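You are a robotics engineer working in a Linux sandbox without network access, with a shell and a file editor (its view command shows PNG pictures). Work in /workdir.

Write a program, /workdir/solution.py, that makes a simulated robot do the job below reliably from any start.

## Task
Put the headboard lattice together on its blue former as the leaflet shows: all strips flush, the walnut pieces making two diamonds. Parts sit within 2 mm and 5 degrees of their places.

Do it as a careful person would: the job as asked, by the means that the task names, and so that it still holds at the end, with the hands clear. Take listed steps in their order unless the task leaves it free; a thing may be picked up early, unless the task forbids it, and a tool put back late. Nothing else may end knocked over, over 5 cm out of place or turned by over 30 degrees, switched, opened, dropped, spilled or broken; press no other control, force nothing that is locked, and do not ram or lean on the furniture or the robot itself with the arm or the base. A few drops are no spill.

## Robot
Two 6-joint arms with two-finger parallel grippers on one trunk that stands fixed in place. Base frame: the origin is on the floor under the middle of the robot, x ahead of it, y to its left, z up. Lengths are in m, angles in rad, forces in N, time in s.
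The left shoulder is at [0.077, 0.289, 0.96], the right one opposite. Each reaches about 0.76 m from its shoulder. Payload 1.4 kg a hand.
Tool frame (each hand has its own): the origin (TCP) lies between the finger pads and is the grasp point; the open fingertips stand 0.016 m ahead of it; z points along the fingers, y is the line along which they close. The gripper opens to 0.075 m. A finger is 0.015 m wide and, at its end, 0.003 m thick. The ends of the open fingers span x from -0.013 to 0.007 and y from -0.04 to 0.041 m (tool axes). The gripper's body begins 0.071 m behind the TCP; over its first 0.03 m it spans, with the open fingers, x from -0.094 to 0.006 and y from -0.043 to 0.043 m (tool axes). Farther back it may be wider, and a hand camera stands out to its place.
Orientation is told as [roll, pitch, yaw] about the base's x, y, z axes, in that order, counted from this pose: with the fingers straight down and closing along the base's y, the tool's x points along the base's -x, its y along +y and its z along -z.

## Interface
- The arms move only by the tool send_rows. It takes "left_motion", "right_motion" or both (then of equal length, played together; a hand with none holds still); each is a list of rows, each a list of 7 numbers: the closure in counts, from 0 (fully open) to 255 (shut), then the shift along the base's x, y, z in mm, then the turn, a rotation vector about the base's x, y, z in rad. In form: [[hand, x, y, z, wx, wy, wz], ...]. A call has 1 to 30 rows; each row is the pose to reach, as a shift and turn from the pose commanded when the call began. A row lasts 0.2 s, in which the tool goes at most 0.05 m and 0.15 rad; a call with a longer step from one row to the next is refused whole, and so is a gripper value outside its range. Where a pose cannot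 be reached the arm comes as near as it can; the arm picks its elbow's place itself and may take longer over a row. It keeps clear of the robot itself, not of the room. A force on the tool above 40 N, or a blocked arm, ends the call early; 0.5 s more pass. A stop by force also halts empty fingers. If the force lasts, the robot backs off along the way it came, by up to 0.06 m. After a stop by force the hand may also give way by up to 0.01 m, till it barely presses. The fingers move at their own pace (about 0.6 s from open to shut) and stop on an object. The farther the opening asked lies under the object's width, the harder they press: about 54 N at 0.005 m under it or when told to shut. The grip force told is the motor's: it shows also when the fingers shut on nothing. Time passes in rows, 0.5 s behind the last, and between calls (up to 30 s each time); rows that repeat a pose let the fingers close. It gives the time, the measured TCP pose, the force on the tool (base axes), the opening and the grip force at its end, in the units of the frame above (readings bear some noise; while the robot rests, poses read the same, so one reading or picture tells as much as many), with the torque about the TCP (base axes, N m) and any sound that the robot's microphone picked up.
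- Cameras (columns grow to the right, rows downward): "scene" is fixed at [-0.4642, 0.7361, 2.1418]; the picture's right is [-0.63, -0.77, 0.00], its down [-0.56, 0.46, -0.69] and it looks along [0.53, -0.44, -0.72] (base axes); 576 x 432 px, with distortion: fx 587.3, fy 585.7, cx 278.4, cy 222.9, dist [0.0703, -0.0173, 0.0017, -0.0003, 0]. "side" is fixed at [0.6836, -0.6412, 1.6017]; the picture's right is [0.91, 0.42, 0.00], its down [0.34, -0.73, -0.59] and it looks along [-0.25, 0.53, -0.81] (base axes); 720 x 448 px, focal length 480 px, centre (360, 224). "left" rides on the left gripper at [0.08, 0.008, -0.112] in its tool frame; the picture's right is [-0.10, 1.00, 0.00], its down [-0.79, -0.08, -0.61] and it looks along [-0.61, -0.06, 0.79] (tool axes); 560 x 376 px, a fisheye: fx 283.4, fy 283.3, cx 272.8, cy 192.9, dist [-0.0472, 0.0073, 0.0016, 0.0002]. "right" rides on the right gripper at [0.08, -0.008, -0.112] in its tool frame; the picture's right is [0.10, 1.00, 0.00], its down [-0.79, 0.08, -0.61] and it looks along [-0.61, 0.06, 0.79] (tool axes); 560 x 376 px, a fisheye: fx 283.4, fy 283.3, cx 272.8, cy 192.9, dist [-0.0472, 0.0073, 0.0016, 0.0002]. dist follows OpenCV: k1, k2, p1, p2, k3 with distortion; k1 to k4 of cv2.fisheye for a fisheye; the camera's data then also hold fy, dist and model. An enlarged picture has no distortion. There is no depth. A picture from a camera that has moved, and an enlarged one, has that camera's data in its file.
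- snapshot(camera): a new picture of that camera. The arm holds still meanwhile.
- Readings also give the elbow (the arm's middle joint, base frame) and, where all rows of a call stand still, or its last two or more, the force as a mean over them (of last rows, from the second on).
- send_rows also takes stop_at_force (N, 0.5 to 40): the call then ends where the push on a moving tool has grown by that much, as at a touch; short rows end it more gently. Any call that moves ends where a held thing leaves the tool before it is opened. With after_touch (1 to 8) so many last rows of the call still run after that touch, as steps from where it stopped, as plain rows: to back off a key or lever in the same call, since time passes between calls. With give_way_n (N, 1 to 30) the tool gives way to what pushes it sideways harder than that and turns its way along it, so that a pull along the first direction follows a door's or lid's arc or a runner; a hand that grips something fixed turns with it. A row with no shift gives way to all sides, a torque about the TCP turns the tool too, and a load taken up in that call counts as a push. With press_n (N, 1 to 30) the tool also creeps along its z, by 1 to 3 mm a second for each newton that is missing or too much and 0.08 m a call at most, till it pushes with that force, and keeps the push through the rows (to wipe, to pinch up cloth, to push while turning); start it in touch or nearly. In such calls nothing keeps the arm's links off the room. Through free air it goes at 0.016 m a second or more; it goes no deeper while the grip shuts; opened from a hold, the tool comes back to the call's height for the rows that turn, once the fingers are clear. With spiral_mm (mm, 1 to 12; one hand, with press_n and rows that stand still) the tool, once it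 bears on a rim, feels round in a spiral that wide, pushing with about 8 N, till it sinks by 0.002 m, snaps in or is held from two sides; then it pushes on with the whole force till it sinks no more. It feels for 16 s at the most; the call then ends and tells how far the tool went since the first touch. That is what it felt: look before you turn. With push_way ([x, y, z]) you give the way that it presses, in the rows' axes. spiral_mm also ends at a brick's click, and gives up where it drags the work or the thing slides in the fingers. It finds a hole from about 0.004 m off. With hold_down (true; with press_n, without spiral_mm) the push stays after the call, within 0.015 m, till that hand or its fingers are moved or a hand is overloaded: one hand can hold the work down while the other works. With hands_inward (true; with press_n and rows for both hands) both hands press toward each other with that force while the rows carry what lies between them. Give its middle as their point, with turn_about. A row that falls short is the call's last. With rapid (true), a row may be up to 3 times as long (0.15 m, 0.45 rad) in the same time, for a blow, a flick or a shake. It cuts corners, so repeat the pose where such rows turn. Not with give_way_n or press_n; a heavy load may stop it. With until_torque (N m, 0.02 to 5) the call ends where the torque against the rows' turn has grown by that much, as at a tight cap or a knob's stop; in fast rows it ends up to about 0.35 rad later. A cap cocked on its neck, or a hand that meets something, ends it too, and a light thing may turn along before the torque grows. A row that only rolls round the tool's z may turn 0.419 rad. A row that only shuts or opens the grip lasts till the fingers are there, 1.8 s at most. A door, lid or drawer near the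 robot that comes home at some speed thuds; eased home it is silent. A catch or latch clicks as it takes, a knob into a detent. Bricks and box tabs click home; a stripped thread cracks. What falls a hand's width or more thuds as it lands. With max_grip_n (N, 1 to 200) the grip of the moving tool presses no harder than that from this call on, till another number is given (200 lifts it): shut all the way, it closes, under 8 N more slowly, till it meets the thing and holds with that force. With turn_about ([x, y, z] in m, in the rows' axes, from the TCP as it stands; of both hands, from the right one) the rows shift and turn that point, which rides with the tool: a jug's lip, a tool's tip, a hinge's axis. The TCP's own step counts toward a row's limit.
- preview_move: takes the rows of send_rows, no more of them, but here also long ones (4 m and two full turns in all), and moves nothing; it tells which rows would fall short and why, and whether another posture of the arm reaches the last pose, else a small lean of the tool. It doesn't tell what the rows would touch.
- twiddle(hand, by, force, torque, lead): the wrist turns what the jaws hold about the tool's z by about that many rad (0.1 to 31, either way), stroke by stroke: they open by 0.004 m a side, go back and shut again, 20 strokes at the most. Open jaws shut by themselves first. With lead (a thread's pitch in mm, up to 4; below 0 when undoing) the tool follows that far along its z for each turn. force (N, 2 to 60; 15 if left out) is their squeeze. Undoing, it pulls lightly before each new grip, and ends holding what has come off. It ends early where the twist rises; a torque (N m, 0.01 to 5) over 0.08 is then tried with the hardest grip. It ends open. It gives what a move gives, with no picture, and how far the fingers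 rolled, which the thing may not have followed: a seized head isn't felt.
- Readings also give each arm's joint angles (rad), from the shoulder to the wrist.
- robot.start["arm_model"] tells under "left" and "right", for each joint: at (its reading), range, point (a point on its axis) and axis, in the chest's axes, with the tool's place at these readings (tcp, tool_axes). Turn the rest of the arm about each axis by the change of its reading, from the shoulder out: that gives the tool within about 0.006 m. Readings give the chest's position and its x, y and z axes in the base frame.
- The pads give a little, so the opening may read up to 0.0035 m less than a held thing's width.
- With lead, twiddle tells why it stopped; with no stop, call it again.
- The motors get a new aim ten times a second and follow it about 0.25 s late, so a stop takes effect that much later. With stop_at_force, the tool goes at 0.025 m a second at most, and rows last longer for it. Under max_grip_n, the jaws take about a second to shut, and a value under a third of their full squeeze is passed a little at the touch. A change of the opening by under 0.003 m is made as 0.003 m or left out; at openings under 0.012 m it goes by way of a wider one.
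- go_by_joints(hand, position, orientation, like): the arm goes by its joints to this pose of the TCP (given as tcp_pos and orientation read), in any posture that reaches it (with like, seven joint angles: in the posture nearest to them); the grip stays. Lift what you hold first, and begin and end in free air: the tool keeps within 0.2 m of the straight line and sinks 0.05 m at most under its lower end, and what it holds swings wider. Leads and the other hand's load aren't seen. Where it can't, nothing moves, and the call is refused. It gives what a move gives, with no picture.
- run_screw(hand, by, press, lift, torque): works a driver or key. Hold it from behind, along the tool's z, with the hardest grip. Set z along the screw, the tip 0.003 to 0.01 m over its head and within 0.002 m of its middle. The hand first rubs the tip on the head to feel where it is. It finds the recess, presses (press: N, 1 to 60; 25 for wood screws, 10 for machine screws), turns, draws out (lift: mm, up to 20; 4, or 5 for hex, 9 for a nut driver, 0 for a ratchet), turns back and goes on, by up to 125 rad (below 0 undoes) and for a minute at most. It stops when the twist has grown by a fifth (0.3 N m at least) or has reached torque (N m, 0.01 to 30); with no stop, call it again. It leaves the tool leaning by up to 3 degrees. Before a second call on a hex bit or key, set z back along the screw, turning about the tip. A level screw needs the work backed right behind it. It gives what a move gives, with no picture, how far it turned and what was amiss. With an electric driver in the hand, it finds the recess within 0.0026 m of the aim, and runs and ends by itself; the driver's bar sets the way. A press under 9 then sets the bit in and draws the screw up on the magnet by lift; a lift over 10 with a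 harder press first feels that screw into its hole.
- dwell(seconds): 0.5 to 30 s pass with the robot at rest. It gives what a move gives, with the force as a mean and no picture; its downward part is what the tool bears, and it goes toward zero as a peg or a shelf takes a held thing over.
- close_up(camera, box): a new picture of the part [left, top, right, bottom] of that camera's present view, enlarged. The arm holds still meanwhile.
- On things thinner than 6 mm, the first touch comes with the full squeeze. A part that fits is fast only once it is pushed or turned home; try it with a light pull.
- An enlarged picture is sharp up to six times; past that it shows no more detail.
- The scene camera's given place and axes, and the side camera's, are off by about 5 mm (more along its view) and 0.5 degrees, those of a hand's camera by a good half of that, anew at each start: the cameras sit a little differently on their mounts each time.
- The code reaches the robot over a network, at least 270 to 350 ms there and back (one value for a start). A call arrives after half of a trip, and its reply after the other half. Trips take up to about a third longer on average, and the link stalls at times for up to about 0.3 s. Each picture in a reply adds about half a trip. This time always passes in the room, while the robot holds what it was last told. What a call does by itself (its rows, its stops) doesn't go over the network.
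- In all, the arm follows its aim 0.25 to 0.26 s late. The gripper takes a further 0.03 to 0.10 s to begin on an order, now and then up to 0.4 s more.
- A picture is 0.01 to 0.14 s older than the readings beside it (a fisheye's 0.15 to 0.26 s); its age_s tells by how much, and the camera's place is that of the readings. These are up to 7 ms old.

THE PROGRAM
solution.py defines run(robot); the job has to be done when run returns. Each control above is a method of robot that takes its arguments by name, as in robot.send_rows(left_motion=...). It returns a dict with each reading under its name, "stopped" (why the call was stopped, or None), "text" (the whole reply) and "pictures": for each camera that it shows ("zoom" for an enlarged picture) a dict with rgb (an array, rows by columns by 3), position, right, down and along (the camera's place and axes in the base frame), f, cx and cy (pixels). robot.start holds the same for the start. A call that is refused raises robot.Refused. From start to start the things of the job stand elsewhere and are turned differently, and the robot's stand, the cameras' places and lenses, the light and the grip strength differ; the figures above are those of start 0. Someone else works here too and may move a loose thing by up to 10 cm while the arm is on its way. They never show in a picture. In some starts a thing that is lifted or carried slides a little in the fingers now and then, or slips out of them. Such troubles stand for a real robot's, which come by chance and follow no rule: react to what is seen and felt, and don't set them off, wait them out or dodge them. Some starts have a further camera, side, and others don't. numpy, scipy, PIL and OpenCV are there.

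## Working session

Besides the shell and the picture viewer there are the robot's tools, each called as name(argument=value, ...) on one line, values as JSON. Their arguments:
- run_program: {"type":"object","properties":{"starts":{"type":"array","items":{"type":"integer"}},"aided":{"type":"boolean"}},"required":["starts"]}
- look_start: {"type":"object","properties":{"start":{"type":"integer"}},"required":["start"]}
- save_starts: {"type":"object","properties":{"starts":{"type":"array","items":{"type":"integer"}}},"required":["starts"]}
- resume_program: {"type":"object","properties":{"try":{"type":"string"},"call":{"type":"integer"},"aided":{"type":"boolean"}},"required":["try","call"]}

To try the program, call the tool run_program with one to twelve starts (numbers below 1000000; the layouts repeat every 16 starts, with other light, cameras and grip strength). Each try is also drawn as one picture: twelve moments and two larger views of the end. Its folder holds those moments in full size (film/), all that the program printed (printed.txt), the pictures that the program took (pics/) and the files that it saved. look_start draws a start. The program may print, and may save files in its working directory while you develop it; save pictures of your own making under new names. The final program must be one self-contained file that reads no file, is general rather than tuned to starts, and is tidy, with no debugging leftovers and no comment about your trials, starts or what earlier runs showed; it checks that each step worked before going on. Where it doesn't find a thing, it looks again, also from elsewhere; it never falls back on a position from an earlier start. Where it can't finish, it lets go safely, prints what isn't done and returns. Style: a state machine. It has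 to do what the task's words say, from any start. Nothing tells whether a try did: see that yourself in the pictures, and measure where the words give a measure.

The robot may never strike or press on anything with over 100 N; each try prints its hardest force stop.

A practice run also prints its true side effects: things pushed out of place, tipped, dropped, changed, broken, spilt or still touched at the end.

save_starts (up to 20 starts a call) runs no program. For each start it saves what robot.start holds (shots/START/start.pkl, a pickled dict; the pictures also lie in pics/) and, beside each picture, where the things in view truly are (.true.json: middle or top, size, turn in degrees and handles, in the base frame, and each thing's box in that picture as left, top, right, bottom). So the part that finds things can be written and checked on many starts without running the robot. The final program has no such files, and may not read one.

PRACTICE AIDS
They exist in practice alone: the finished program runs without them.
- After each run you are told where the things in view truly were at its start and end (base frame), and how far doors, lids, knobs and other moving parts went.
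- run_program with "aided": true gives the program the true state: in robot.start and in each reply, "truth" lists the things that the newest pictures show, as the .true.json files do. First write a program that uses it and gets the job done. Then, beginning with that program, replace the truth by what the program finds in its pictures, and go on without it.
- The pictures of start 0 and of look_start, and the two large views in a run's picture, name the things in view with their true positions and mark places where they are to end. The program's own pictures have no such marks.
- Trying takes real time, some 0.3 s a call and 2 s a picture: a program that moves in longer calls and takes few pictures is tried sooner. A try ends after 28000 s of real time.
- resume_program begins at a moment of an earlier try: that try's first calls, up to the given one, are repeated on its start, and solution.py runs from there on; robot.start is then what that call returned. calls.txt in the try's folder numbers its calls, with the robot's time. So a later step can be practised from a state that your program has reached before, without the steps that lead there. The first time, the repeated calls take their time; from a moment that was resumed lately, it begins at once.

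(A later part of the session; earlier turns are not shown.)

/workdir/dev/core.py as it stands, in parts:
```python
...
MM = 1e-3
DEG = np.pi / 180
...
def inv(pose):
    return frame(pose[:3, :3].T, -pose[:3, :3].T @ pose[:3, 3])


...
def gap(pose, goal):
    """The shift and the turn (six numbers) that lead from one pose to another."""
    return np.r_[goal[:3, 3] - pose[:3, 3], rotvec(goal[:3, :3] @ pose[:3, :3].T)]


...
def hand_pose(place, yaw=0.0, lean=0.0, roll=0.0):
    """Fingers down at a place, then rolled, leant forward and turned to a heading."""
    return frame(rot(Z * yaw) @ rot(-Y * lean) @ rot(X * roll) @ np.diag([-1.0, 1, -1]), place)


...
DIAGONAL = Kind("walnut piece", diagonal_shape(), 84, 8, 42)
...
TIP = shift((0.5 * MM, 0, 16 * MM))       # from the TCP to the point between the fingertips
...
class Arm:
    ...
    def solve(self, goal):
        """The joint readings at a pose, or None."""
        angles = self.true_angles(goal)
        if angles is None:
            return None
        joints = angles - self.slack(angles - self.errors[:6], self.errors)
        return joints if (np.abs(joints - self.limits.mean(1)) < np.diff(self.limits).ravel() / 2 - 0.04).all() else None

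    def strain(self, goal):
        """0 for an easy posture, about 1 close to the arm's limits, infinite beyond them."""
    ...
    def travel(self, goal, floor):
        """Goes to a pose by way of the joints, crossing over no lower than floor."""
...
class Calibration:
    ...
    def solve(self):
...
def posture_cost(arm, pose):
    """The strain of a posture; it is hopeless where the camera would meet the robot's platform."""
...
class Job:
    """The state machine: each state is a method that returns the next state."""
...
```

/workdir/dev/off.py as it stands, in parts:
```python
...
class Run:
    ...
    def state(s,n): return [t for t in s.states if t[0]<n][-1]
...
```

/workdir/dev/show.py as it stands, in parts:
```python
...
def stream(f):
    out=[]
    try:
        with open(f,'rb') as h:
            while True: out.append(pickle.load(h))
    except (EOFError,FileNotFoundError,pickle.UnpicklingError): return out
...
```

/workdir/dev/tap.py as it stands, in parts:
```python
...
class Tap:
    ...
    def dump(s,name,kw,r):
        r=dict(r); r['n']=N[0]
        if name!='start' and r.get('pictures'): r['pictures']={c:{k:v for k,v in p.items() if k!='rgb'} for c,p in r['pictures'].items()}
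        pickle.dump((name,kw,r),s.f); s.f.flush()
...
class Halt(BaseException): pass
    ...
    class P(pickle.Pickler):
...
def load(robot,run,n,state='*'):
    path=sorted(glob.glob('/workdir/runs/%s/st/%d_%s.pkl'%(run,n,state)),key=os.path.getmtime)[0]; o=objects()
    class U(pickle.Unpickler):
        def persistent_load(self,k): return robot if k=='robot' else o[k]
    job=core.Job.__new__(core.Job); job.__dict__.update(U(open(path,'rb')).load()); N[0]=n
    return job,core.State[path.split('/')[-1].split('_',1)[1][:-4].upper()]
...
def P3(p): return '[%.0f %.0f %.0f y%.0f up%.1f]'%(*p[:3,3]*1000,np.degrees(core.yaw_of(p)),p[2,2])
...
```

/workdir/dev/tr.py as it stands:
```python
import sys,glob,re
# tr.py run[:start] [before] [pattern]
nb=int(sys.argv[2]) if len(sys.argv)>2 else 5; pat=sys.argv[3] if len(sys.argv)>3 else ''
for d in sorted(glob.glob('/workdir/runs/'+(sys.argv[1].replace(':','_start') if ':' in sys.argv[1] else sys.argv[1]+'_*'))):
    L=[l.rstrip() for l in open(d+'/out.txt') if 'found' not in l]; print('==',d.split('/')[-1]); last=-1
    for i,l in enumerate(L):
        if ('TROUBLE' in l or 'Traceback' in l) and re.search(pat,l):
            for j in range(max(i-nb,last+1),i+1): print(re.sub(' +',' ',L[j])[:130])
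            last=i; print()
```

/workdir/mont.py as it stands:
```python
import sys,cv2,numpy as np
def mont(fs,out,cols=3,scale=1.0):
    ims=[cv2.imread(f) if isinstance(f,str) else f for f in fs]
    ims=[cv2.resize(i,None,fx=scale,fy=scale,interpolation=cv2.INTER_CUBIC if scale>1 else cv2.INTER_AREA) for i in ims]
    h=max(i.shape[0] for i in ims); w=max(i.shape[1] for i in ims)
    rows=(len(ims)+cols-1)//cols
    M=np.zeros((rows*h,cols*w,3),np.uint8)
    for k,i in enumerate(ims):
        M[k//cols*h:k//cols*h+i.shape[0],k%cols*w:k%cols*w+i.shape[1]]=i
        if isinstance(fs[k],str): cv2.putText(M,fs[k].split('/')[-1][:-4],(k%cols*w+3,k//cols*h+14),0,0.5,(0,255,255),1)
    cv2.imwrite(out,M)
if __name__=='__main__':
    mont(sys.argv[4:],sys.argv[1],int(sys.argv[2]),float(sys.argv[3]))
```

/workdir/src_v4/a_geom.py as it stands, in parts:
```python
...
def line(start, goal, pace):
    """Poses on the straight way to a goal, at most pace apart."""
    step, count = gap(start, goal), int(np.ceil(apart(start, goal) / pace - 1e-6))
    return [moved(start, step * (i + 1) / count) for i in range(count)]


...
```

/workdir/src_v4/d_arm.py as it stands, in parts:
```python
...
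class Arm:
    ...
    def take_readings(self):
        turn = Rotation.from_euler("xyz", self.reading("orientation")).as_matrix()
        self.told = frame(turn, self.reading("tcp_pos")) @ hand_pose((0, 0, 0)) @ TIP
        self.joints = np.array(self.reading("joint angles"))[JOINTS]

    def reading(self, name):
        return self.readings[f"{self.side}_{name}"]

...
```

```bash
cd /workdir && python - <<'E'
import sys; sys.path.insert(0,'dev')
from show import *
import re
np.set_printoptions(precision=2,suppress=True,linewidth=200)
for d in sorted(glob.glob('runs/02[0-7]_*')):
    C=stream(d+'/calls.pkl')
    for name,kw,r in C:
        if name=='send_rows' and 'out of reach' in r['text']:
            side=list(kw)[0][:-7]
            print(d[5:],r['n'],side,len(kw[side+'_motion']),[ (k,r[k]) for k in r if 'reach' in k],np.array(r[side+'_tcp_pos'])*1000,np.degrees(r[side+'_orientation']),np.array(r[side+'_joint angles']))
print(C[0][2]['arm_model']['right']['range'])
E
```

```text
027_start13 525 right 6 [('right hand out of reach, approached as far as the arm can', 'row 5 (row 5: the arm is stretched; short by 0.009 m and 0.0 rad)')] [ 659.7 -355.7  784.2] [ -0.69 -33.12 -45.72] [-0.03  1.42  0.    0.33  0.96  1.97  0.68]
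027_start2 415 right 16 [('right hand out of reach, approached as far as the arm can', "row 15 (row 15: the arm would meet the robot's body; short by 0.004 m and 0.0 rad)")] [ 240.9 -382.4  799.7] [  -3.5    -5.67 -134.07] [-0.57  0.04  0.    2.57  0.61  1.66  1.77]
027_start2 425 right 5 [('right hand out of reach, approached as far as the arm can', "row 3 (row 3: the arm would meet the robot's body; short by 0.005 m and 0.017 rad)")] [ 229.6 -390.5  788.1] [  -4.3   -16.33 -133.9 ] [-0.49  0.12  0.    2.55  0.63  1.82  1.88]
[[-2.58309, 3.01942], [-1.53589, 2.05949], [0.0, 0.0], [0.03491, 3.05433], [-1.53589, 1.53589], [0.03491, 3.10669], [-2.05949, 2.05949]]
```

```bash
cd /workdir && cat > solution.py <<'E'
import sys; sys.path.insert(0,'/workdir/dev')
from tap import *
from core import *
@guard
def run(robot):
    job=core.Job(robot); arm=job.right
    arm.travel(hand_pose((0.32,-0.38,0.85),-60*DEG),0.85)
    rng=np.random.default_rng(0); out=[]
    origin=arm.told@inv(TIP)
    while len(out)<500:
        p=hand_pose((rng.uniform(.17,.29),rng.uniform(-.5,-.1),rng.uniform(.735,.80)),rng.uniform(-160,130)*DEG,rng.uniform(-20,40)*DEG)
        j=arm.solve(p)
        if j is None or arm.strain(p)>2: continue
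        s=gap(origin,p@inv(TIP))
        r=robot.r.preview_move(right_motion=[[0,*map(float,s[:3]/MM),*map(float,s[3:])]])
        out.append((p,j,r['text'],posture_cost(arm,p)))
    pickle.dump(out,open('prev.pkl','wb'))
E
```

```text
(no output)
```

run_program(starts=[2])

```text
start 2: the program ran to its end; ended at 167 s after 501 calls; force stops 0; side effects: none; picture: runs/030_start2/film.png
truly, at the start (base frame, m): long lattice strip middle [0.242, -0.059, 0.749], turned 84.0 degrees; long lattice strip middle [0.291, -0.1, 0.749], turned -90.0 degrees; long lattice strip middle [0.332, -0.1, 0.749], turned -90.0 degrees; short lattice strip middle [0.4, 0.116, 0.749], turned -90.0 degrees; short lattice strip middle [0.4, 0.156, 0.749], turned -90.0 degrees; short lattice strip middle [0.4, 0.196, 0.749], turned -90.0 degrees; short lattice strip middle [0.4, 0.236, 0.749], turned -90.0 degrees; short lattice strip middle [0.4, 0.276, 0.749], turned -90.0 degrees; walnut diagonal middle [0.328, -0.326, 0.749], turned -34.0 degrees; walnut diagonal middle [0.241, -0.398, 0.749], turned -141.0 degrees; walnut diagonal middle [0.34, -0.396, 0.749], turned 0.0 degrees; walnut diagonal middle [0.264, -0.481, 0.734], turned 176.0 degrees; walnut diagonal middle [0.547, -0.458, 0.749], turned 127.0 degrees; walnut diagonal middle [0.472, -0.452, 0.749], turned -44.0 degrees; walnut diagonal middle [0.528, -0.318, 0.749], turned 176.0 degrees; walnut diagonal middle [0.233, -0.31, 0.749], turned 161.0 degrees
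truly, at the end (base frame, m): long lattice strip middle [0.242, -0.059, 0.749], turned 84.0 degrees; long lattice strip middle [0.291, -0.1, 0.749], turned -90.0 degrees; long lattice strip middle [0.332, -0.1, 0.749], turned -90.0 degrees; short lattice strip middle [0.4, 0.116, 0.749], turned -90.0 degrees; short lattice strip middle [0.4, 0.156, 0.749], turned -90.0 degrees; short lattice strip middle [0.4, 0.196, 0.749], turned -90.0 degrees; short lattice strip middle [0.4, 0.236, 0.749], turned -90.0 degrees; short lattice strip middle [0.4, 0.276, 0.749], turned -90.0 degrees; walnut diagonal middle [0.328, -0.326, 0.749], turned -34.0 degrees; walnut diagonal middle [0.241, -0.398, 0.749], turned -141.0 degrees; walnut diagonal middle [0.34, -0.396, 0.749], turned 0.0 degrees; walnut diagonal middle [0.264, -0.481, 0.734], turned 176.0 degrees; walnut diagonal middle [0.547, -0.458, 0.749], turned 127.0 degrees; walnut diagonal middle [0.472, -0.452, 0.749], turned -44.0 degrees; walnut diagonal middle [0.528, -0.318, 0.749], turned 176.0 degrees; walnut diagonal middle [0.233, -0.31, 0.749], turned 161.0 degrees
```

```bash
cd /workdir && python - <<'E'
import pickle,glob,re,collections,numpy as np,sys
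sys.path.insert(0,'dev'); from core import *
d=sorted(glob.glob('runs/*'))[-1]; O=pickle.load(open(d+'/prev.pkl','rb'))
c=collections.Counter(re.sub(r'[-\d.]+','N',o[2])[:230] for o in O)
for k,v in c.most_common(8): print(v,k)
E
```

```text
256 every row is in reach
125 right hand would fall short: row N (row N: the arm would meet the robot's body; short by N m and N rad; no clear posture reaches the last pose from here; it does with the tool turned by [N, N, N] rad about the base axes)
76 right hand would fall short: row N (row N: the arm would meet the robot's body; short by N m and N rad; no clear posture reaches the last pose from here)
19 right hand would fall short: row N (row N: the arm would meet the other arm; short by N m and N rad; no clear posture reaches the last pose from here; it does with the tool turned by [N, N, N] rad about the base axes)
10 right hand would fall short: row N (row N: the arm would meet the robot's body; short by N m and N rad; another posture of the arm reaches the last pose)
5 right hand would fall short: row N (row N: joint N at its end (N is at the shoulder); short by N m and N rad; no clear posture reaches the last pose from here)
4 right hand would fall short: row N (row N: joint N at its end (N is at the shoulder); short by N m and N rad; no clear posture reaches the last pose from here; it does with the tool turned by [N, N, N] rad about the base axes)
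3 right hand would fall short: row N (row N: the arm would meet the other arm; short by N m and N rad; no clear posture reaches the last pose from here)
```

```bash
cd /workdir && cat > t25.py <<'E'
import pickle,glob,re,collections,numpy as np,sys
sys.path.insert(0,'dev'); from core import *
from scipy.optimize import differential_evolution
O=pickle.load(open('runs/030_start2/prev.pkl','rb'))
O=[o for o in O if 'every row' in o[2] or ("robot's body" in o[2] and 'no clear' in o[2])]
bad=np.array(["body" in o[2] for o in O]); P=np.array([o[0] for o in O]); pc=np.array([o[3] for o in O]); J=np.array([o[1] for o in O])
print('n',len(O),'bad',bad.sum(),'missed',(bad&(pc<9)).sum(),'over',(~bad&(pc>9)).sum())
im=np.full((500,1300,3),255,np.uint8)
for o,b in zip(O,bad):
    p=o[0]; x,y=p[:2,3]; u=int((-y-0.08)*2900); v=int((0.31-x)*3000)
    cam=p[:3,:3]@np.array([0.08,0,-0.128]); c=(0,0,255) if b else (0,160,0)
    if b and o[3]>9: c=(200,200,200)
    cv2.circle(im,(u,v),3,c,-1); cv2.line(im,(u,v),(int(u-cam[1]*250),int(v-cam[0]*250)),c,1,cv2.LINE_AA)
cv2.imwrite('v/a.png',im)
E
python t25.py
```

```text
n 457 bad 201 missed 66 over 70
```

View /workdir/v/a.png

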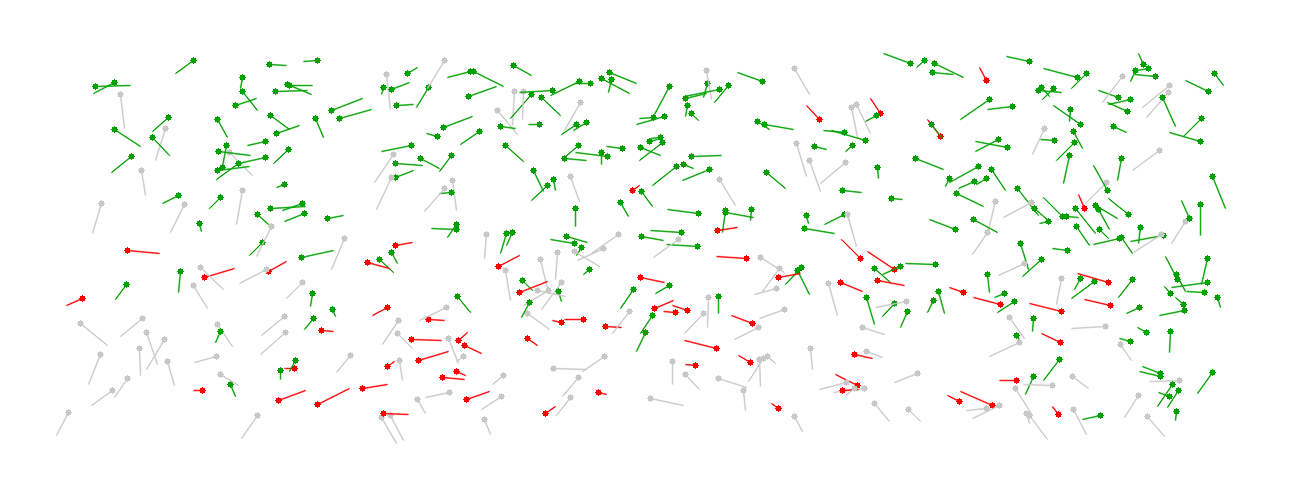

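```bash
cd /workdir && cat >> t25.py <<'E'
def margins(v):
    pts=np.array([[v[0],v[1],v[2]],[v[0],-v[1],v[2]],[v[4],v[5],v[6]]]); r=np.array([v[3],v[3],v[7]])
    W=np.einsum('nij,kj->nki',P[:,:3,:3],pts)+P[:,None,:3,3]
    d=np.stack([W[...,0]-0.162,W[...,2]-v[8],np.abs(W[...,1])-v[9],v[10]-W[...,2]],-1)
    return (np.linalg.norm(np.maximum(d,0),axis=-1)+np.minimum(d.max(-1),0)-r).min(1)
def loss(v):
    m=margins(v)/0.002; return np.minimum(np.logaddexp(0,np.where(bad,m,-m)),4).sum()
res=differential_evolution(loss,[(-.04,.04),(0,.1),(-.16,-.05),(0,.06),(0,.12),(-.03,.03),(-.16,-.05),(0,.06),(.83,.9),(.3,.7),(.6,.86)],seed=1,maxiter=300,popsize=12,tol=1e-4)
v=res.x; m=margins(v); print(np.round(v,3),res.fun,'missed',(bad&(m>0)).sum(),'over',(~bad&(m<0)).sum())
for i in np.flatnonzero((bad&(m>0))|(~bad&(m<0))): print(bad[i],'%.3f'%m[i],np.round(P[i][:3,3],3),np.round(P[i][:3,:3]@[.08,0,-.128],3),np.round(J[i],2),re.findall('short by [^;]*',O[i][2]))
E
python t25.py | cut -c1-170 | head -40
```

```text
n 457 bad 201 missed 66 over 70
[-0.025  0.023 -0.072  0.044  0.079 -0.007 -0.136  0.023  0.855  0.429
  0.685] 37.65784747889673 missed 8 over 3
True 0.025 [ 0.264 -0.404  0.792] [0.064 0.048 0.128] [-0.66  0.05  2.53  0.56  1.57  1.84] ['short by 0.004 m and 0.07 rad']
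True 0.033 [ 0.283 -0.42   0.768] [0.05  0.025 0.14 ] [-0.78  0.19  2.58  0.32  1.4   1.89] ['short by 0.007 m and 0.105 rad']
False -0.000 [ 0.261 -0.158  0.744] [-0.087  0.015  0.123] [0.53 0.38 2.37 0.35 1.61 0.7 ] []
True 0.028 [ 0.272 -0.383  0.752] [0.058 0.04  0.133] [-0.61  0.18  2.65  0.29  1.51  1.93] ['short by 0.013 m and 0.175 rad']
True 0.007 [ 0.226 -0.272  0.772] [-0.108  0.005  0.105] [ 0.17 -0.13  2.8   0.24  1.62  0.21] ['short by 0.011 m and 0.07 rad']
True 0.000 [ 0.194 -0.359  0.746] [-0.085 -0.01   0.124] [-0.31  0.11  2.75  0.24  1.55 -0.43] ['short by 0.01 m and 0.07 rad']
True 0.000 [ 0.233 -0.327  0.752] [ 0.011 -0.08   0.127] [ 0.09  0.06  2.77  0.31  1.56 -1.62] ['short by 0.003 m and 0.052 rad']
False -0.002 [ 0.228 -0.32   0.763] [0.007 0.123 0.087] [0.05 0.   2.73 0.45 1.96 1.69] []
True 0.028 [ 0.27  -0.363  0.766] [0.056 0.051 0.131] [-0.51  0.1   2.64  0.39  1.54  1.89] ['short by 0.008 m and 0.105 rad']
False -0.003 [ 0.222 -0.403  0.799] [0.002 0.118 0.094] [-0.47 -0.16  2.67  0.48  1.88  1.09] []
True 0.002 [ 0.223 -0.207  0.797] [-0.027 -0.091  0.118] [ 0.6  -0.04  2.58  0.52  1.5  -0.68] ['short by 0.004 m and 0.035 rad']
```

```bash
cd /workdir && cat > t25.py <<'E'
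import pickle,glob,re,collections,numpy as np,sys
sys.path.insert(0,'dev'); from core import *
O=pickle.load(open('runs/030_start2/prev.pkl','rb'))
O=[o for o in O if 'other arm' not in o[2] and 'at its end' not in o[2]]
bad=np.array(["body" in o[2] for o in O]); P=np.array([o[0] for o in O]); J=np.array([o[1] for o in O])
v=[-0.025,0.023,-0.072,0.044,0.079,-0.007,-0.136,0.023,0.855,0.429,0.685]
pts=np.array([[v[0],v[1],v[2]],[v[0],-v[1],v[2]],[v[4],v[5],v[6]]]); r=np.array([v[3],v[3],v[7]])
W=np.einsum('nij,kj->nki',P[:,:3,:3],pts)+P[:,None,:3,3]
d=np.stack([W[...,0]-0.162,W[...,2]-v[8],np.abs(W[...,1])-v[9],v[10]-W[...,2]],-1)
m=(np.linalg.norm(np.maximum(d,0),axis=-1)+np.minimum(d.max(-1),0)-r).min(1)
for i in np.argsort(J[:,5]):
    if m[i]>0.003 and (abs(J[i,5])>1.6 or bad[i]): print('BAD ' if bad[i] else 'ok  ','%.3f'%m[i],np.round(P[i][:3,3],2),np.round(J[i],2),re.findall('short by [^;]*; ...',O[i][2]))
E
python t25.py | cut -c1-130
```

```text
ok   0.052 [ 0.28 -0.44  0.75] [-0.48  0.33  2.42  0.44  1.46 -1.96] []
ok   0.004 [ 0.23 -0.36  0.75] [-0.47  0.18  2.66  0.43  1.2  -1.89] []
ok   0.029 [ 0.26 -0.32  0.78] [-0.23  0.09  2.57  0.58  1.19 -1.83] []
ok   0.013 [ 0.24 -0.45  0.74] [-0.34  0.29  2.69  0.11  1.78 -1.8 ] []
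ok   0.017 [ 0.25 -0.41  0.77] [-0.67  0.16  2.51  0.56  1.18 -1.8 ] []
ok   0.044 [ 0.27 -0.23  0.8 ] [ 0.15  0.07  2.47  0.68  1.14 -1.76] []
ok   0.059 [ 0.29 -0.4   0.75] [-0.28  0.29  2.48  0.38  1.52 -1.76] []
ok   0.029 [ 0.26 -0.4   0.77] [-0.57  0.17  2.51  0.52  1.19 -1.75] []
ok   0.021 [ 0.24 -0.46  0.77] [-0.69  0.19  2.44  0.55  1.36 -1.74] []
ok   0.052 [ 0.27 -0.19  0.76] [ 0.22  0.3   2.45  0.48  1.03 -1.74] []
ok   0.057 [ 0.29 -0.4   0.75] [-0.61  0.34  2.4   0.48  1.08 -1.74] []
ok   0.051 [ 0.28 -0.24  0.76] [ 0.15  0.21  2.5   0.49  1.2  -1.73] []
ok   0.044 [ 0.28 -0.32  0.78] [ 0.08  0.05  2.55  0.55  1.51 -1.72] []
ok   0.040 [ 0.27 -0.34  0.77] [-0.31  0.15  2.55  0.49  1.21 -1.7 ] []
ok   0.013 [ 0.24 -0.42  0.76] [-0.62  0.14  2.57  0.46  1.29 -1.68] []
ok   0.011 [ 0.24 -0.33  0.75] [-0.26  0.09  2.71  0.36  1.25 -1.63] []
BAD  0.026 [ 0.26 -0.39  0.74] [-0.61  0.22  2.68  0.09  1.11 -1.24] ['short by 0.044 m and 0.576 rad; ano']
BAD  0.027 [ 0.27 -0.4   0.74] [-0.56  0.22  2.61  0.14  1.21 -1.13] ['short by 0.03 m and 0.419 rad; ano']
BAD  0.007 [ 0.23 -0.47  0.76] [-1.07  0.15  2.75 -0.08  0.97 -1.03] ['short by 0.059 m and 0.454 rad; ano']
BAD  0.013 [ 0.26 -0.42  0.74] [-0.53  0.27  2.57  0.17  1.39 -0.91] ['short by 0.026 m and 0.262 rad; ano']
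BAD  0.011 [ 0.29 -0.28  0.76] [-0.14  0.03  2.82 -0.09  1.09 -0.86] ['short by 0.037 m and 0.506 rad; ano']
BAD  0.003 [ 0.27 -0.43  0.77] [-0.66  0.1   2.65  0.07  1.24 -0.76] ['short by 0.021 m and 0.244 rad; ano']
BAD  0.010 [ 0.24 -0.14  0.74] [ 0.57  0.21  2.76 -0.19  1.21 -0.74] ['short by 0.088 m and 0.785 rad; ano']
BAD  0.013 [ 0.28 -0.15  0.76] [ 0.5   0.12  2.78 -0.29  1.36 -0.34] ['short by 0.067 m and 0.541 rad; ano']
BAD  0.006 [ 0.23 -0.27  0.77] [ 0.17 -0.13  2.8   0.24  1.62  0.21] ['short by 0.011 m and 0.07 rad; no ']
ok   0.065 [ 0.29 -0.19  0.79] [0.14 0.18 2.46 0.49 1.38 1.62] []
ok   0.010 [ 0.24 -0.45  0.76] [-0.71  0.22  2.51  0.43  1.79  1.64] []
ok   0.042 [ 0.26 -0.17  0.76] [0.33 0.23 2.52 0.39 1.51 1.64] []
ok   0.045 [ 0.28 -0.12  0.74] [0.6  0.45 2.3  0.41 1.68 1.65] []
ok   0.052 [ 0.28 -0.34  0.78] [-0.22  0.13  2.5   0.53  1.77  1.68] []
ok   0.004 [ 0.23 -0.31  0.75] [0.06 0.07 2.72 0.4  1.95 1.71] []
ok   0.010 [ 0.24 -0.32  0.76] [0.03 0.08 2.69 0.42 1.95 1.71] []
ok   0.026 [ 0.26 -0.23  0.75] [-0.09  0.19  2.74  0.17  1.32  1.74] []
ok   0.021 [ 0.24 -0.49  0.76] [-1.01  0.28  2.45  0.41  1.55  1.74] []
ok   0.050 [ 0.27 -0.45  0.78] [-0.47  0.27  2.33  0.62  2.03  1.75] []
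ok   0.010 [ 0.22 -0.49  0.76] [-0.92  0.25  2.46  0.47  1.74  1.77] []
ok   0.045 [ 0.29 -0.47  0.77] [-0.96  0.3   2.42  0.37  1.33  1.78] []
ok   0.041 [ 0.26 -0.38  0.79] [-0.08  0.12  2.48  0.67  2.15  1.8 ] []
ok   0.005 [ 0.23 -0.24  0.78] [ 0.25 -0.03  2.67  0.54  1.71  1.82] []
ok   0.033 [ 0.26 -0.22  0.74] [0.48 0.28 2.54 0.42 1.93 1.84] []
BAD  0.025 [ 0.26 -0.4   0.79] [-0.66  0.05  2.53  0.56  1.57  1.84] ['short by 0.004 m and 0.07 rad; no ']
ok   0.050 [ 0.28 -0.27  0.74] [0.33 0.32 2.5  0.45 2.04 1.84] []
BAD  0.034 [ 0.28 -0.42  0.77] [-0.78  0.19  2.58  0.32  1.4   1.89] ['short by 0.007 m and 0.105 rad; no ']
BAD  0.028 [ 0.27 -0.36  0.77] [-0.51  0.1   2.64  0.39  1.54  1.89] ['short by 0.008 m and 0.105 rad; no ']
BAD  0.028 [ 0.27 -0.38  0.75] [-0.61  0.18  2.65  0.29  1.51  1.93] ['short by 0.013 m and 0.175 rad; no ']
ok   0.030 [ 0.26 -0.29  0.77] [0.24 0.16 2.55 0.58 1.99 1.93] []
ok   0.030 [ 0.26 -0.17  0.76] [0.6  0.25 2.45 0.54 1.82 1.94] []
ok   0.028 [ 0.25 -0.46  0.74] [-0.68  0.35  2.41  0.5   1.83  1.97] []
```

```bash
cd /workdir && python dev/tr.py 027 6 "get down" | cut -c1-130; grep -n -E "^#(2[4-9][0-9]|3[0-9][0-9]) " runs/027_start9/out.txt | grep -v -E "play|look |found.*s $" | cut -c1-140 | head -70
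```

```text
== 027_start1
== 027_start13
== 027_start2
== 027_start4
#498 CHECK right t1212
#500 place walnut piece at x 35, y -105 [ 0.8 -0.5] q 0.71 0.71
#500 CHOOSE 0.4s walnut piece [704 -343 745 y-70 up1.0] along 0 dir [ 0.3 0.5 -0.8]
#500 PICK right t1214
#503 part q 0.90 -1.5 2.4 -2.1 | -1.5 -0.6 -1.2
#506 part q 0.74 -0.1 1.6 -0.2 | -0.7 -0.3 0.2
#511 TROUBLE in pick : the fingers do not get down beside the walnut piece

== 027_start6
== 027_start9
#240 CHECK left t622
#242 place short strip at x 0, y 140 [ 0. -0.7] q 0.84 0.84
#243 CHOOSE 0.1s short strip [444 173 745 y6 up1.0] along -35 dir [ 0.6 0. -0.8]
#243 PICK right t630
#246 part q 0.62 0.8 0.5 3.4 | 1.0 0.3 -0.2
#248 part q 0.76 0.8 -2.0 0.3 | 0.4 0.0 -0.3
#252 TROUBLE in pick : the fingers do not get down beside the short strip

117:#240 CHECK left t622
118:#242  place short strip at x 0, y 140 [ 0.  -0.7] q 0.84 0.84
119:#243 CHOOSE 0.1s short strip [444 173 745 y6 up1.0] along -35 dir [ 0.6  0.  -0.8]
120:#243 PICK right t630
121:#246  part  q 0.62 0.8 0.5 3.4 | 1.0 0.3 -0.2 
122:#248  part  q 0.76 0.8 -2.0 0.3 | 0.4 0.0 -0.3 
123:#252 TROUBLE in pick : the fingers do not get down beside the short strip
124:#252 RECOVER right t649
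125:#253 SURVEY right t651
126:#257  found short strip 1.7s [525 286 749 y5 up1.0]0.92 [442 172 746 y6 up1.0]0.91
127:#257  found short strip 2.2s
128:#259  found short strip 1.7s [524 289 749 y5 up1.0]0.93
129:#259  found short strip 1.4s
130:#261  found short strip 1.6s [443 171 744 y6 up1.0]0.93
131:#261  found short strip 2.0s
132:#263  found short strip 1.6s [525 287 745 y5 up1.0]0.96 [443 173 744 y6 up1.0]0.91
133:#263  found short strip 1.8s
134:#265  found short strip 1.7s [526 286 747 y5 up1.0]0.82 [444 173 747 y6 up1.0]0.94
135:#265  found short strip 1.0s
136:#267  found short strip 1.5s [525 292 746 y5 up1.0]0.89
137:#267  found short strip 0.4s
138:#269  found short strip 1.5s [447 174 746 y6 up1.0]0.93
139:#269  found short strip 3.0s
140:#271  found short strip 1.4s
141:#271  found short strip 0.5s
142:#273  found short strip 1.5s [443 678 750 y-89 up1.0]0.43
143:#273  found short strip 0.3s
144:#274 CHOOSE 0.5s short strip [444 173 747 y6 up1.0] along -35 dir [ 0.6  0.  -0.8]
145:#274 PICK right t728
146:#277  part  q 0.68 -0.0 0.9 1.8 | 0.1 -0.2 0.3 
147:#280  part  q 0.81 -0.1 0.2 0.2 | 0.1 -0.0 0.0 
148:#283  took  w 8.8 -0.7 0.0 0.7 | 0.0 -0.4 0.0
149:#285 SEAT right t748 short strip at x 0, y -70
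154:#295 CHECK right t780
155:#297  place short strip at x 0, y -70 [-0.9 -0. ] q 0.87 0.89
156:#298 CHOOSE 0.4s short strip [443 678 750 y-89 up1.0] along 35 dir [-0.3  0.  -0.9]
157:#298 PICK left t787
158:#300  part  q 0.05 1.4 1.7 -2.5 | -90.2 0.6 -0.2 REJECTED
159:#300 TROUBLE in pick : the short strip is not where it was
160:#300 RECOVER left t792
161:#301 SURVEY left t795
162:#303  found short strip 1.7s
163:#303  found short strip 0.5s
164:#305  found short strip 1.7s
165:#305  found short strip 0.2s
166:#307  found short strip 1.6s [525 289 747 y5 up1.0]0.88
167:#307  found short strip 0.5s
168:#309  found short strip 1.6s [524 290 749 y5 up1.0]0.89
169:#309  found short strip 1.2s
170:#311  found short strip 1.6s [524 287 745 y5 up1.0]0.96
171:#311  found short strip 2.2s
172:#313  found short strip 1.7s [526 289 747 y4 up1.0]0.88
173:#313  found short strip 0.4s
174:#315  found short strip 1.6s
175:#315  found short strip 2.0s
176:#317  found short strip 1.6s [527 287 746 y5 up1.0]0.78
177:#317  found short strip 0.8s
178:#319  found short strip 1.5s
179:#319  found short strip 2.1s
180:#322  found short strip 1.4s
181:#322  found short strip 0.9s
182:#324  found short strip 1.8s
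183:#324  found short strip 1.0s
184:#326  found short strip 1.3s
185:#326  found short strip 1.4s
186:#328  found short strip 0.9s
187:#328  found short strip 2.3s
188:#331  found short strip 0.8s
189:#331  found short strip 0.2s
190:#333  found short strip 1.3s
```

```bash
cd /workdir && python dev/tr.py 027:9 0 | cut -c1-130 | grep -v '^$'; grep -v -E "play|look |found.*s $" runs/027_start9/out.txt | sed -n '/^#338/,$p' | cut -c1-130 | head -30; cat > t26.py <<'E'
import sys; sys.path.insert(0,'/workdir/dev')
from off import *
R=Run(sys.argv[1]); a,b=int(sys.argv[2]),int(sys.argv[3])
m,_,name=R.state(a); job,_=tap.load(R,os.path.basename(R.d),m,name); arm=job.arm
F=[f for f in stream(R.d+'/fits.pkl') if a<=f['n']<=b]; last=max(f['n'] for f in F); f=max([f for f in F if f['n']==last],key=lambda f:f['q'])
goal=f['pose']@job.grasp.approach; print('opening',job.grasp.opening)
for k in range(m+1,b+1):
    nm,kw,r=R.calls[k]
    if nm=='send_rows':
        arm.readings.update(r); arm.take_readings()
        if k>=a:
            g=gap(goal,arm.pose); P=f['pose'][:3,:3]
            print(k,len(list(kw.values())[0]),'miss',P.T@g[:3]*1000,np.degrees(P.T@g[3:]),'w %.1f'%(arm.reading('gripper_width')*1000),'f',P.T@np.array(r.get(arm.side+'_mean force',r[arm.side+'_wrist_force'])),arm.joints)
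E
python t26.py 027:9 245 252; python t26.py 027:4 502 511; python dev/show.py 027:9 2 1 1.6 - 246 248; cp v/a.png v/b.png;  python dev/show.py 027:4 2 1 1.6 - 503 506; python -c "
import cv2,numpy as np
a,b=cv2.imread('v/b.png'),cv2.imread('v/a.png'); w=max(a.shape[1],b.shape[1]); cv2.imwrite('v/a.png',np.vstack([np.pad(i,((0,0),(0,w-i.shape[1]),(0,0))) for i in (a,b)]))"
```

```text
== 027_start9
#252 TROUBLE in pick : the fingers do not get down beside the short strip
#300 TROUBLE in pick : the short strip is not where it was
#355 TROUBLE in seat : the short strip does not go in
#384 TROUBLE in inspect : the short strip at x 0, y 140 mm of the former is not in its place
#410 TROUBLE in choose : no short strip can be brought to its place
#338  part  q 0.90 9.3 -1.2 1.0 | 0.0 -0.1 -0.1 
#343  took  w 9.0 -2.7 0.0 -1.8 | 0.0 -0.2 0.0
#345 SEAT right t941 short strip at x 0, y -140
#355 TROUBLE in seat : the short strip does not go in
#355 RECOVER right t983
#357 SEAT right t985 short strip at x 0, y -140
#367 CHECK right t1014
#369  place short strip at x 0, y -140 [-0.1  0.6] q 0.80 0.80
#369  place short strip at x 0, y -70 [-0.1  2.4] q 0.82 0.82
#369 INSPECT right t1016
#371  place long strip at x 70, y 0 [-0.2 -0.2] q 0.97 0.97
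#371 INSPECT right t1021
#373  place long strip at x 0, y 0 [-0.2 -0.3] q 0.96 0.95
#373 INSPECT right t1024
#375  place long strip at x -70, y 0 [-0.4 -0. ] q 0.92 0.92
#375 INSPECT right t1028
#377  place short strip at x 0, y 0 [ 0.2 -0.2] q 0.95 0.95
#377 INSPECT right t1034
#379  place short strip at x 0, y 70 [-0.2 -0.3] q 0.96 0.96
#379 INSPECT right t1036
#382  place short strip at x 0, y 140 None q 0.00 0.00
#384  place short strip at x 0, y 140 None q 0.06 0.06
#384 TROUBLE in inspect : the short strip at x 0, y 140 mm of the former is not in its place
#384 RECOVER left t1054
#384 INSPECT left t1054
#388  place short strip at x 0, y -70 [-0.3 -0.7] q 0.96 0.96
#388 SURVEY right t1068
#391  found short strip 1.4s
#391  found short strip 1.8s
#393  found short strip 1.6s
opening 0.026000000000000002
245 6 miss [-2.8  2.5 37.1] [-1.3 -0.4  0.5] w 26.5 f [-0.7 -1.   1. ] [1.  1.1 0.9 0.7 2.1 0.8]
247 5 miss [-0.5  3.6 19.3] [-0.7 -0.1  0.4] w 26.5 f [-0.9 -0.4 -0.4] [1.  1.1 0.9 0.7 2.1 0.8]
249 6 miss [-0.7  0.3 -1.7] [ 0.3 -0.1  0. ] w 26.5 f [-0.8 -0.2  0.5] [1.  1.2 1.  0.6 2.1 0.8]
250 2 miss [ 0.8 -0.8 -1.7] [ 0.3 -0.1 -0.1] w 26.5 f [ 0.2  0.6 -0.3] [1.  1.2 1.  0.6 2.1 0.8]
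251 2 miss [ 0.1 -1.  -3.9] [-0.3  0.4 -0.2] w 26.5 f [-0.4  0.6 -0.1] [1.  1.2 1.  0.6 2.1 0.8]
252 2 miss [-0.9 -1.4 -4.6] [-0.2  0.3  0. ] w 26.5 f [1.  1.7 0.1] [1.  1.2 1.  0.6 2.1 0.8]
opening 0.03621730476396031
502 5 miss [  0.1 -22.8  39.1] [2.8 0.3 1.5] w 36.0 f [-0.5 -0.3  0.2] [-0.1  1.   1.3  0.2  1.7  1.2]
504 6 miss [  3.  -14.6  14.9] [ 0.6  0.9 -0.6] w 36.0 f [-0.8 -1.6  0.4] [-0.1  1.1  1.1  0.2  1.7  1.2]
505 2 miss [ -0.1 -12.4  14.8] [ 0.5  0.3 -0.4] w 36.0 f [-1.4 -4.5  0.7] [-0.1  1.1  1.1  0.2  1.7  1.2]
507 5 miss [ 3.4  0.8 10.1] [ 0.7 -0.2 -0. ] w 36.0 f [-1.  -2.4  1.9] [-0.1  1.2  1.   0.3  1.7  1.2]
508 2 miss [2.8 0.1 9. ] [ 0.7 -0.4 -0.2] w 12.9 f [ 0.3 -0.1  1. ] [-0.1  1.2  1.   0.2  1.7  1.2]
509 3 miss [2.4 1.6 3.5] [ 0.5 -0.1 -0.1] w 12.9 f [ 0.  -3.   2.7] [-0.1  1.2  1.   0.3  1.7  1.2]
510 2 miss [2.3 3.4 3.5] [ 1.  -0.4 -0.1] w 12.9 f [1.2 0.2 1.9] [-0.1  1.2  1.   0.2  1.7  1.2]
511 2 miss [2.1 3.8 3.3] [ 0.9 -0.7 -0.3] w 12.9 f [ 0.9 -1.   2.4] [-0.1  1.2  1.   0.2  1.8  1.2]
```

View /workdir/v/a.png

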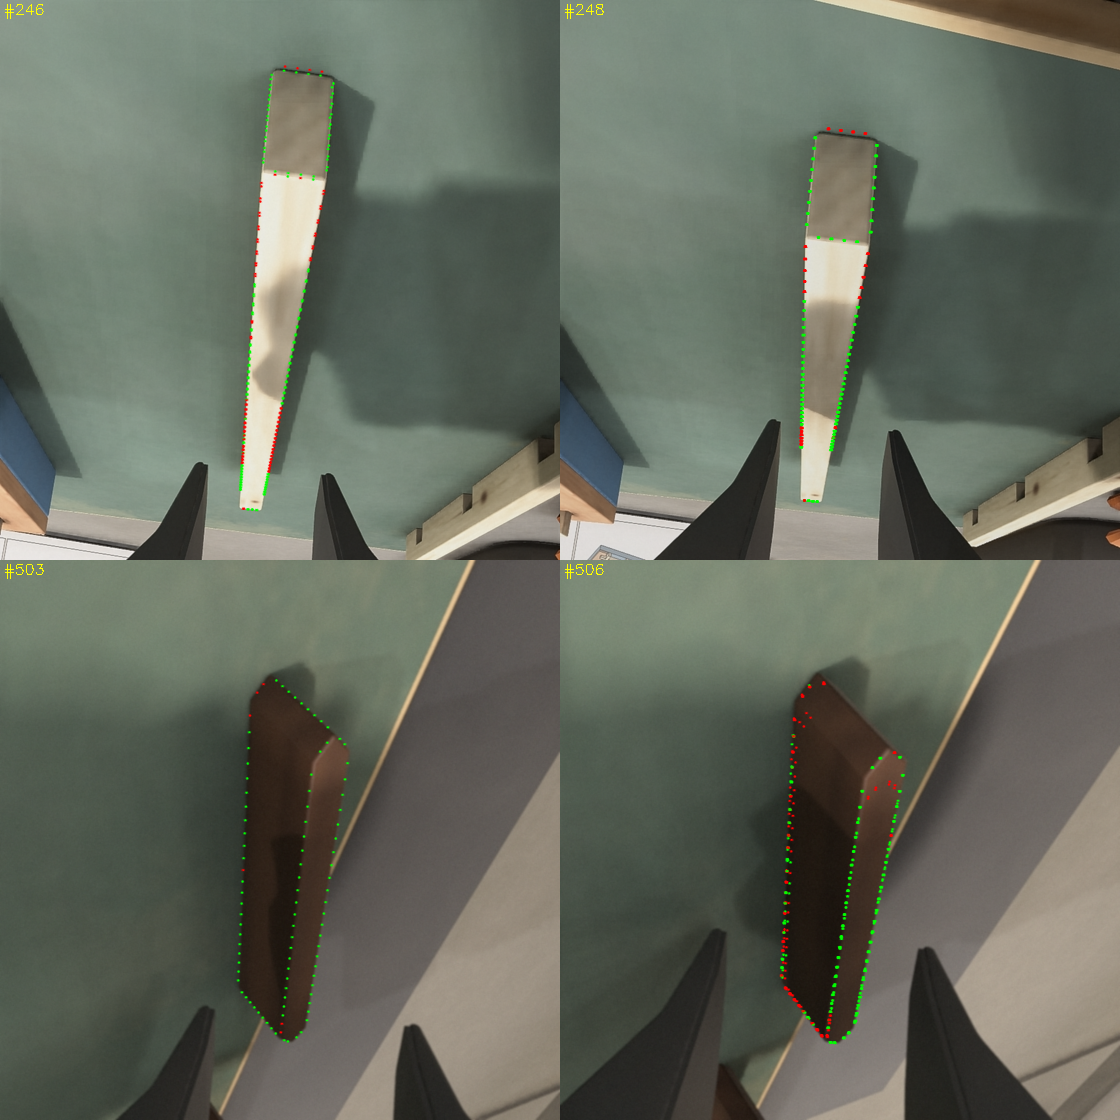

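```bash
cd /workdir && cat > t27.py <<'E'
import sys; sys.path.insert(0,'/workdir/dev')
from off import *
for a in sys.argv[1:]:
    r,n=a.rsplit(':',1); R=Run(r); m,_,name=R.state(int(n)); job,_=tap.load(R,os.path.basename(R.d),m,name)
    print(a,name,'F',P3(job.scene.former),len(job.scene.filled),[p.kind.name[0]+P3(p.pose)+'%.2f'%p.quality for p in job.scene.loose if p.kind is not DIAGONAL])
E
python t27.py 027:9:257 027:9:382 027:1:340; grep -E "found (long|short).*\[" runs/027_start9/out.txt | head -8 | cut -c1-250; grep -E "found (long|short).*\[" runs/027_start1/out.txt | head -12 | cut -c1-250;  python dev/show.py 027:9 3 0.7 0 - 242 382 384; cp v/a.png v/b.png; python -c "
import cv2,numpy as np,glob
f=cv2.imread('runs/027_start9/film.png'); print(f.shape, sorted(glob.glob('runs/027_start9/film/*'))[-4:])"
```

```text
027:9:257 survey F [490 -94 762 y1 up1.0] 6 ['l[455 283 749 y5 up-1.0]0.57']
027:9:382 inspect F [486 -90 762 y0 up1.0] 8 ['l[455 283 749 y5 up-1.0]0.57']
027:1:340 survey F [476 11 762 y1 up1.0] 7 ['l[473 302 749 y1 up-1.0]0.42']
#37  found short strip 1.6s [443 175 747 y6 up1.0]0.74 [497 210 747 y1 up1.0]0.78 [461 119 746 y6 up1.0]0.87
#37  found long strip 2.7s [394 -91 747 y-89 up1.0]0.85 [353 -92 747 y-89 up1.0]0.87 [435 -90 747 y-89 up1.0]0.88
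#40  found short strip 1.9s [525 285 746 y5 up1.0]0.96 [496 245 745 y1 up1.0]0.98 [459 116 744 y6 up1.0]0.90 [496 206 745 y1 up1.0]0.88 [443 172 745 y6 up1.0]0.89
#40  found long strip 2.7s [455 280 747 y5 up-1.0]0.56 [433 -85 746 y-89 up1.0]0.94
#43  found short strip 1.6s [496 250 746 y1 up1.0]0.95 [525 290 746 y4 up1.0]0.87
#43  found long strip 2.5s [456 285 745 y4 up-1.0]0.50
#45  found short strip 2.0s [497 207 746 y1 up1.0]0.94 [461 118 746 y7 up1.0]0.94 [444 173 745 y6 up1.0]0.96
#45  found long strip 2.8s [394 -88 746 y-89 up1.0]0.96 [435 -86 747 y-89 up1.0]0.96
#32  found long strip 2.4s [398 1 746 y-89 up1.0]0.94
#36  found short strip 2.0s [546 307 748 y1 up1.0]0.76 [546 267 748 y1 up1.0]0.84 [545 225 749 y1 up1.0]0.80
#36  found long strip 2.9s [483 9 748 y-89 up1.0]0.90 [401 7 748 y-89 up1.0]0.86 [442 8 747 y-89 up1.0]0.92
#39  found short strip 2.0s [545 348 747 y1 up1.0]0.61 [544 384 749 y1 up1.0]0.60 [546 267 748 y1 up1.0]0.87 [547 228 747 y0 up1.0]0.85 [546 308 747 y1 up1.0]0.79
#125  found long strip 2.6s [402 6 749 y-89 up1.0]0.91 [473 302 749 y1 up-1.0]0.42
#127  found short strip 1.8s [545 266 748 y1 up1.0]0.92 [545 307 748 y1 up1.0]0.89 [546 226 749 y1 up1.0]0.91
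#127  found long strip 2.4s [402 8 748 y-89 up1.0]0.88
#127  found long strip 4.2s [396 1 761 y-89 up1.0]0.65
#130  found short strip 2.9s [532 194 773 y1 up1.0]0.62
#130  found long strip 1.8s [399 6 746 y-89 up1.0]0.89
#130  found long strip 4.0s [392 8 765 y-89 up-1.0]0.77
#133  found short strip 1.7s [545 387 744 y1 up1.0]0.67 [545 305 747 y1 up1.0]0.91 [544 345 747 y1 up1.0]0.85
(1000, 1280, 3) ['runs/027_start9/film/08_665s.png', 'runs/027_start9/film/09_927s.png', 'runs/027_start9/film/10_1034s.png', 'runs/027_start9/film/11_1155s.png']
```

View /workdir/v/a.png

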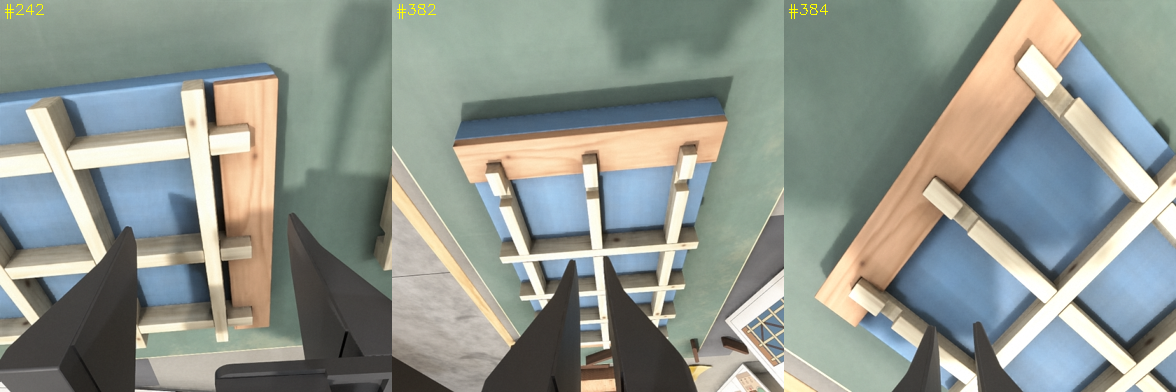

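```bash
cd /workdir && grep -E "^#33[3-9]|^#34[0-5]" runs/027_start9/out.txt | cut -c1-170; grep -E "^#(12[0-9]|13[0-9]|14[0-9]) " runs/027_start1/out.txt | grep -v -E "play|found" | cut -c1-150; python dev/show.py 027:9 3 0.75 1.4 - 333 336 338
```

```text
#333  found short strip 1.3s
#333  found short strip 2.6s [488 52 768 y1 up1.0]0.96
#333 CHOOSE 0.1s short strip [488 52 768 y1 up1.0] along -35 dir [ 0.4  0.  -0.9]
#333 PICK right t917
#335  part  q 0.71 2.1 -6.1 1.0 | -0.2 0.1 -0.6 
#338  part  q 0.90 9.3 -1.2 1.0 | 0.0 -0.1 -0.1 
#343  took  w 9.0 -2.7 0.0 -1.8 | 0.0 -0.2 0.0
#345 SEAT right t941 short strip at x 0, y -140
#120  part  q 0.82 -5.0 2.7 2.8 | 2.7 0.3 0.1 
#122  part  q 0.71 6.2 4.9 -1.9 | 179.9 -0.7 0.3 REJECTED
#122 TROUBLE in pick : the long strip is not where it was
#122 RECOVER left t306
#123 SURVEY left t310
```

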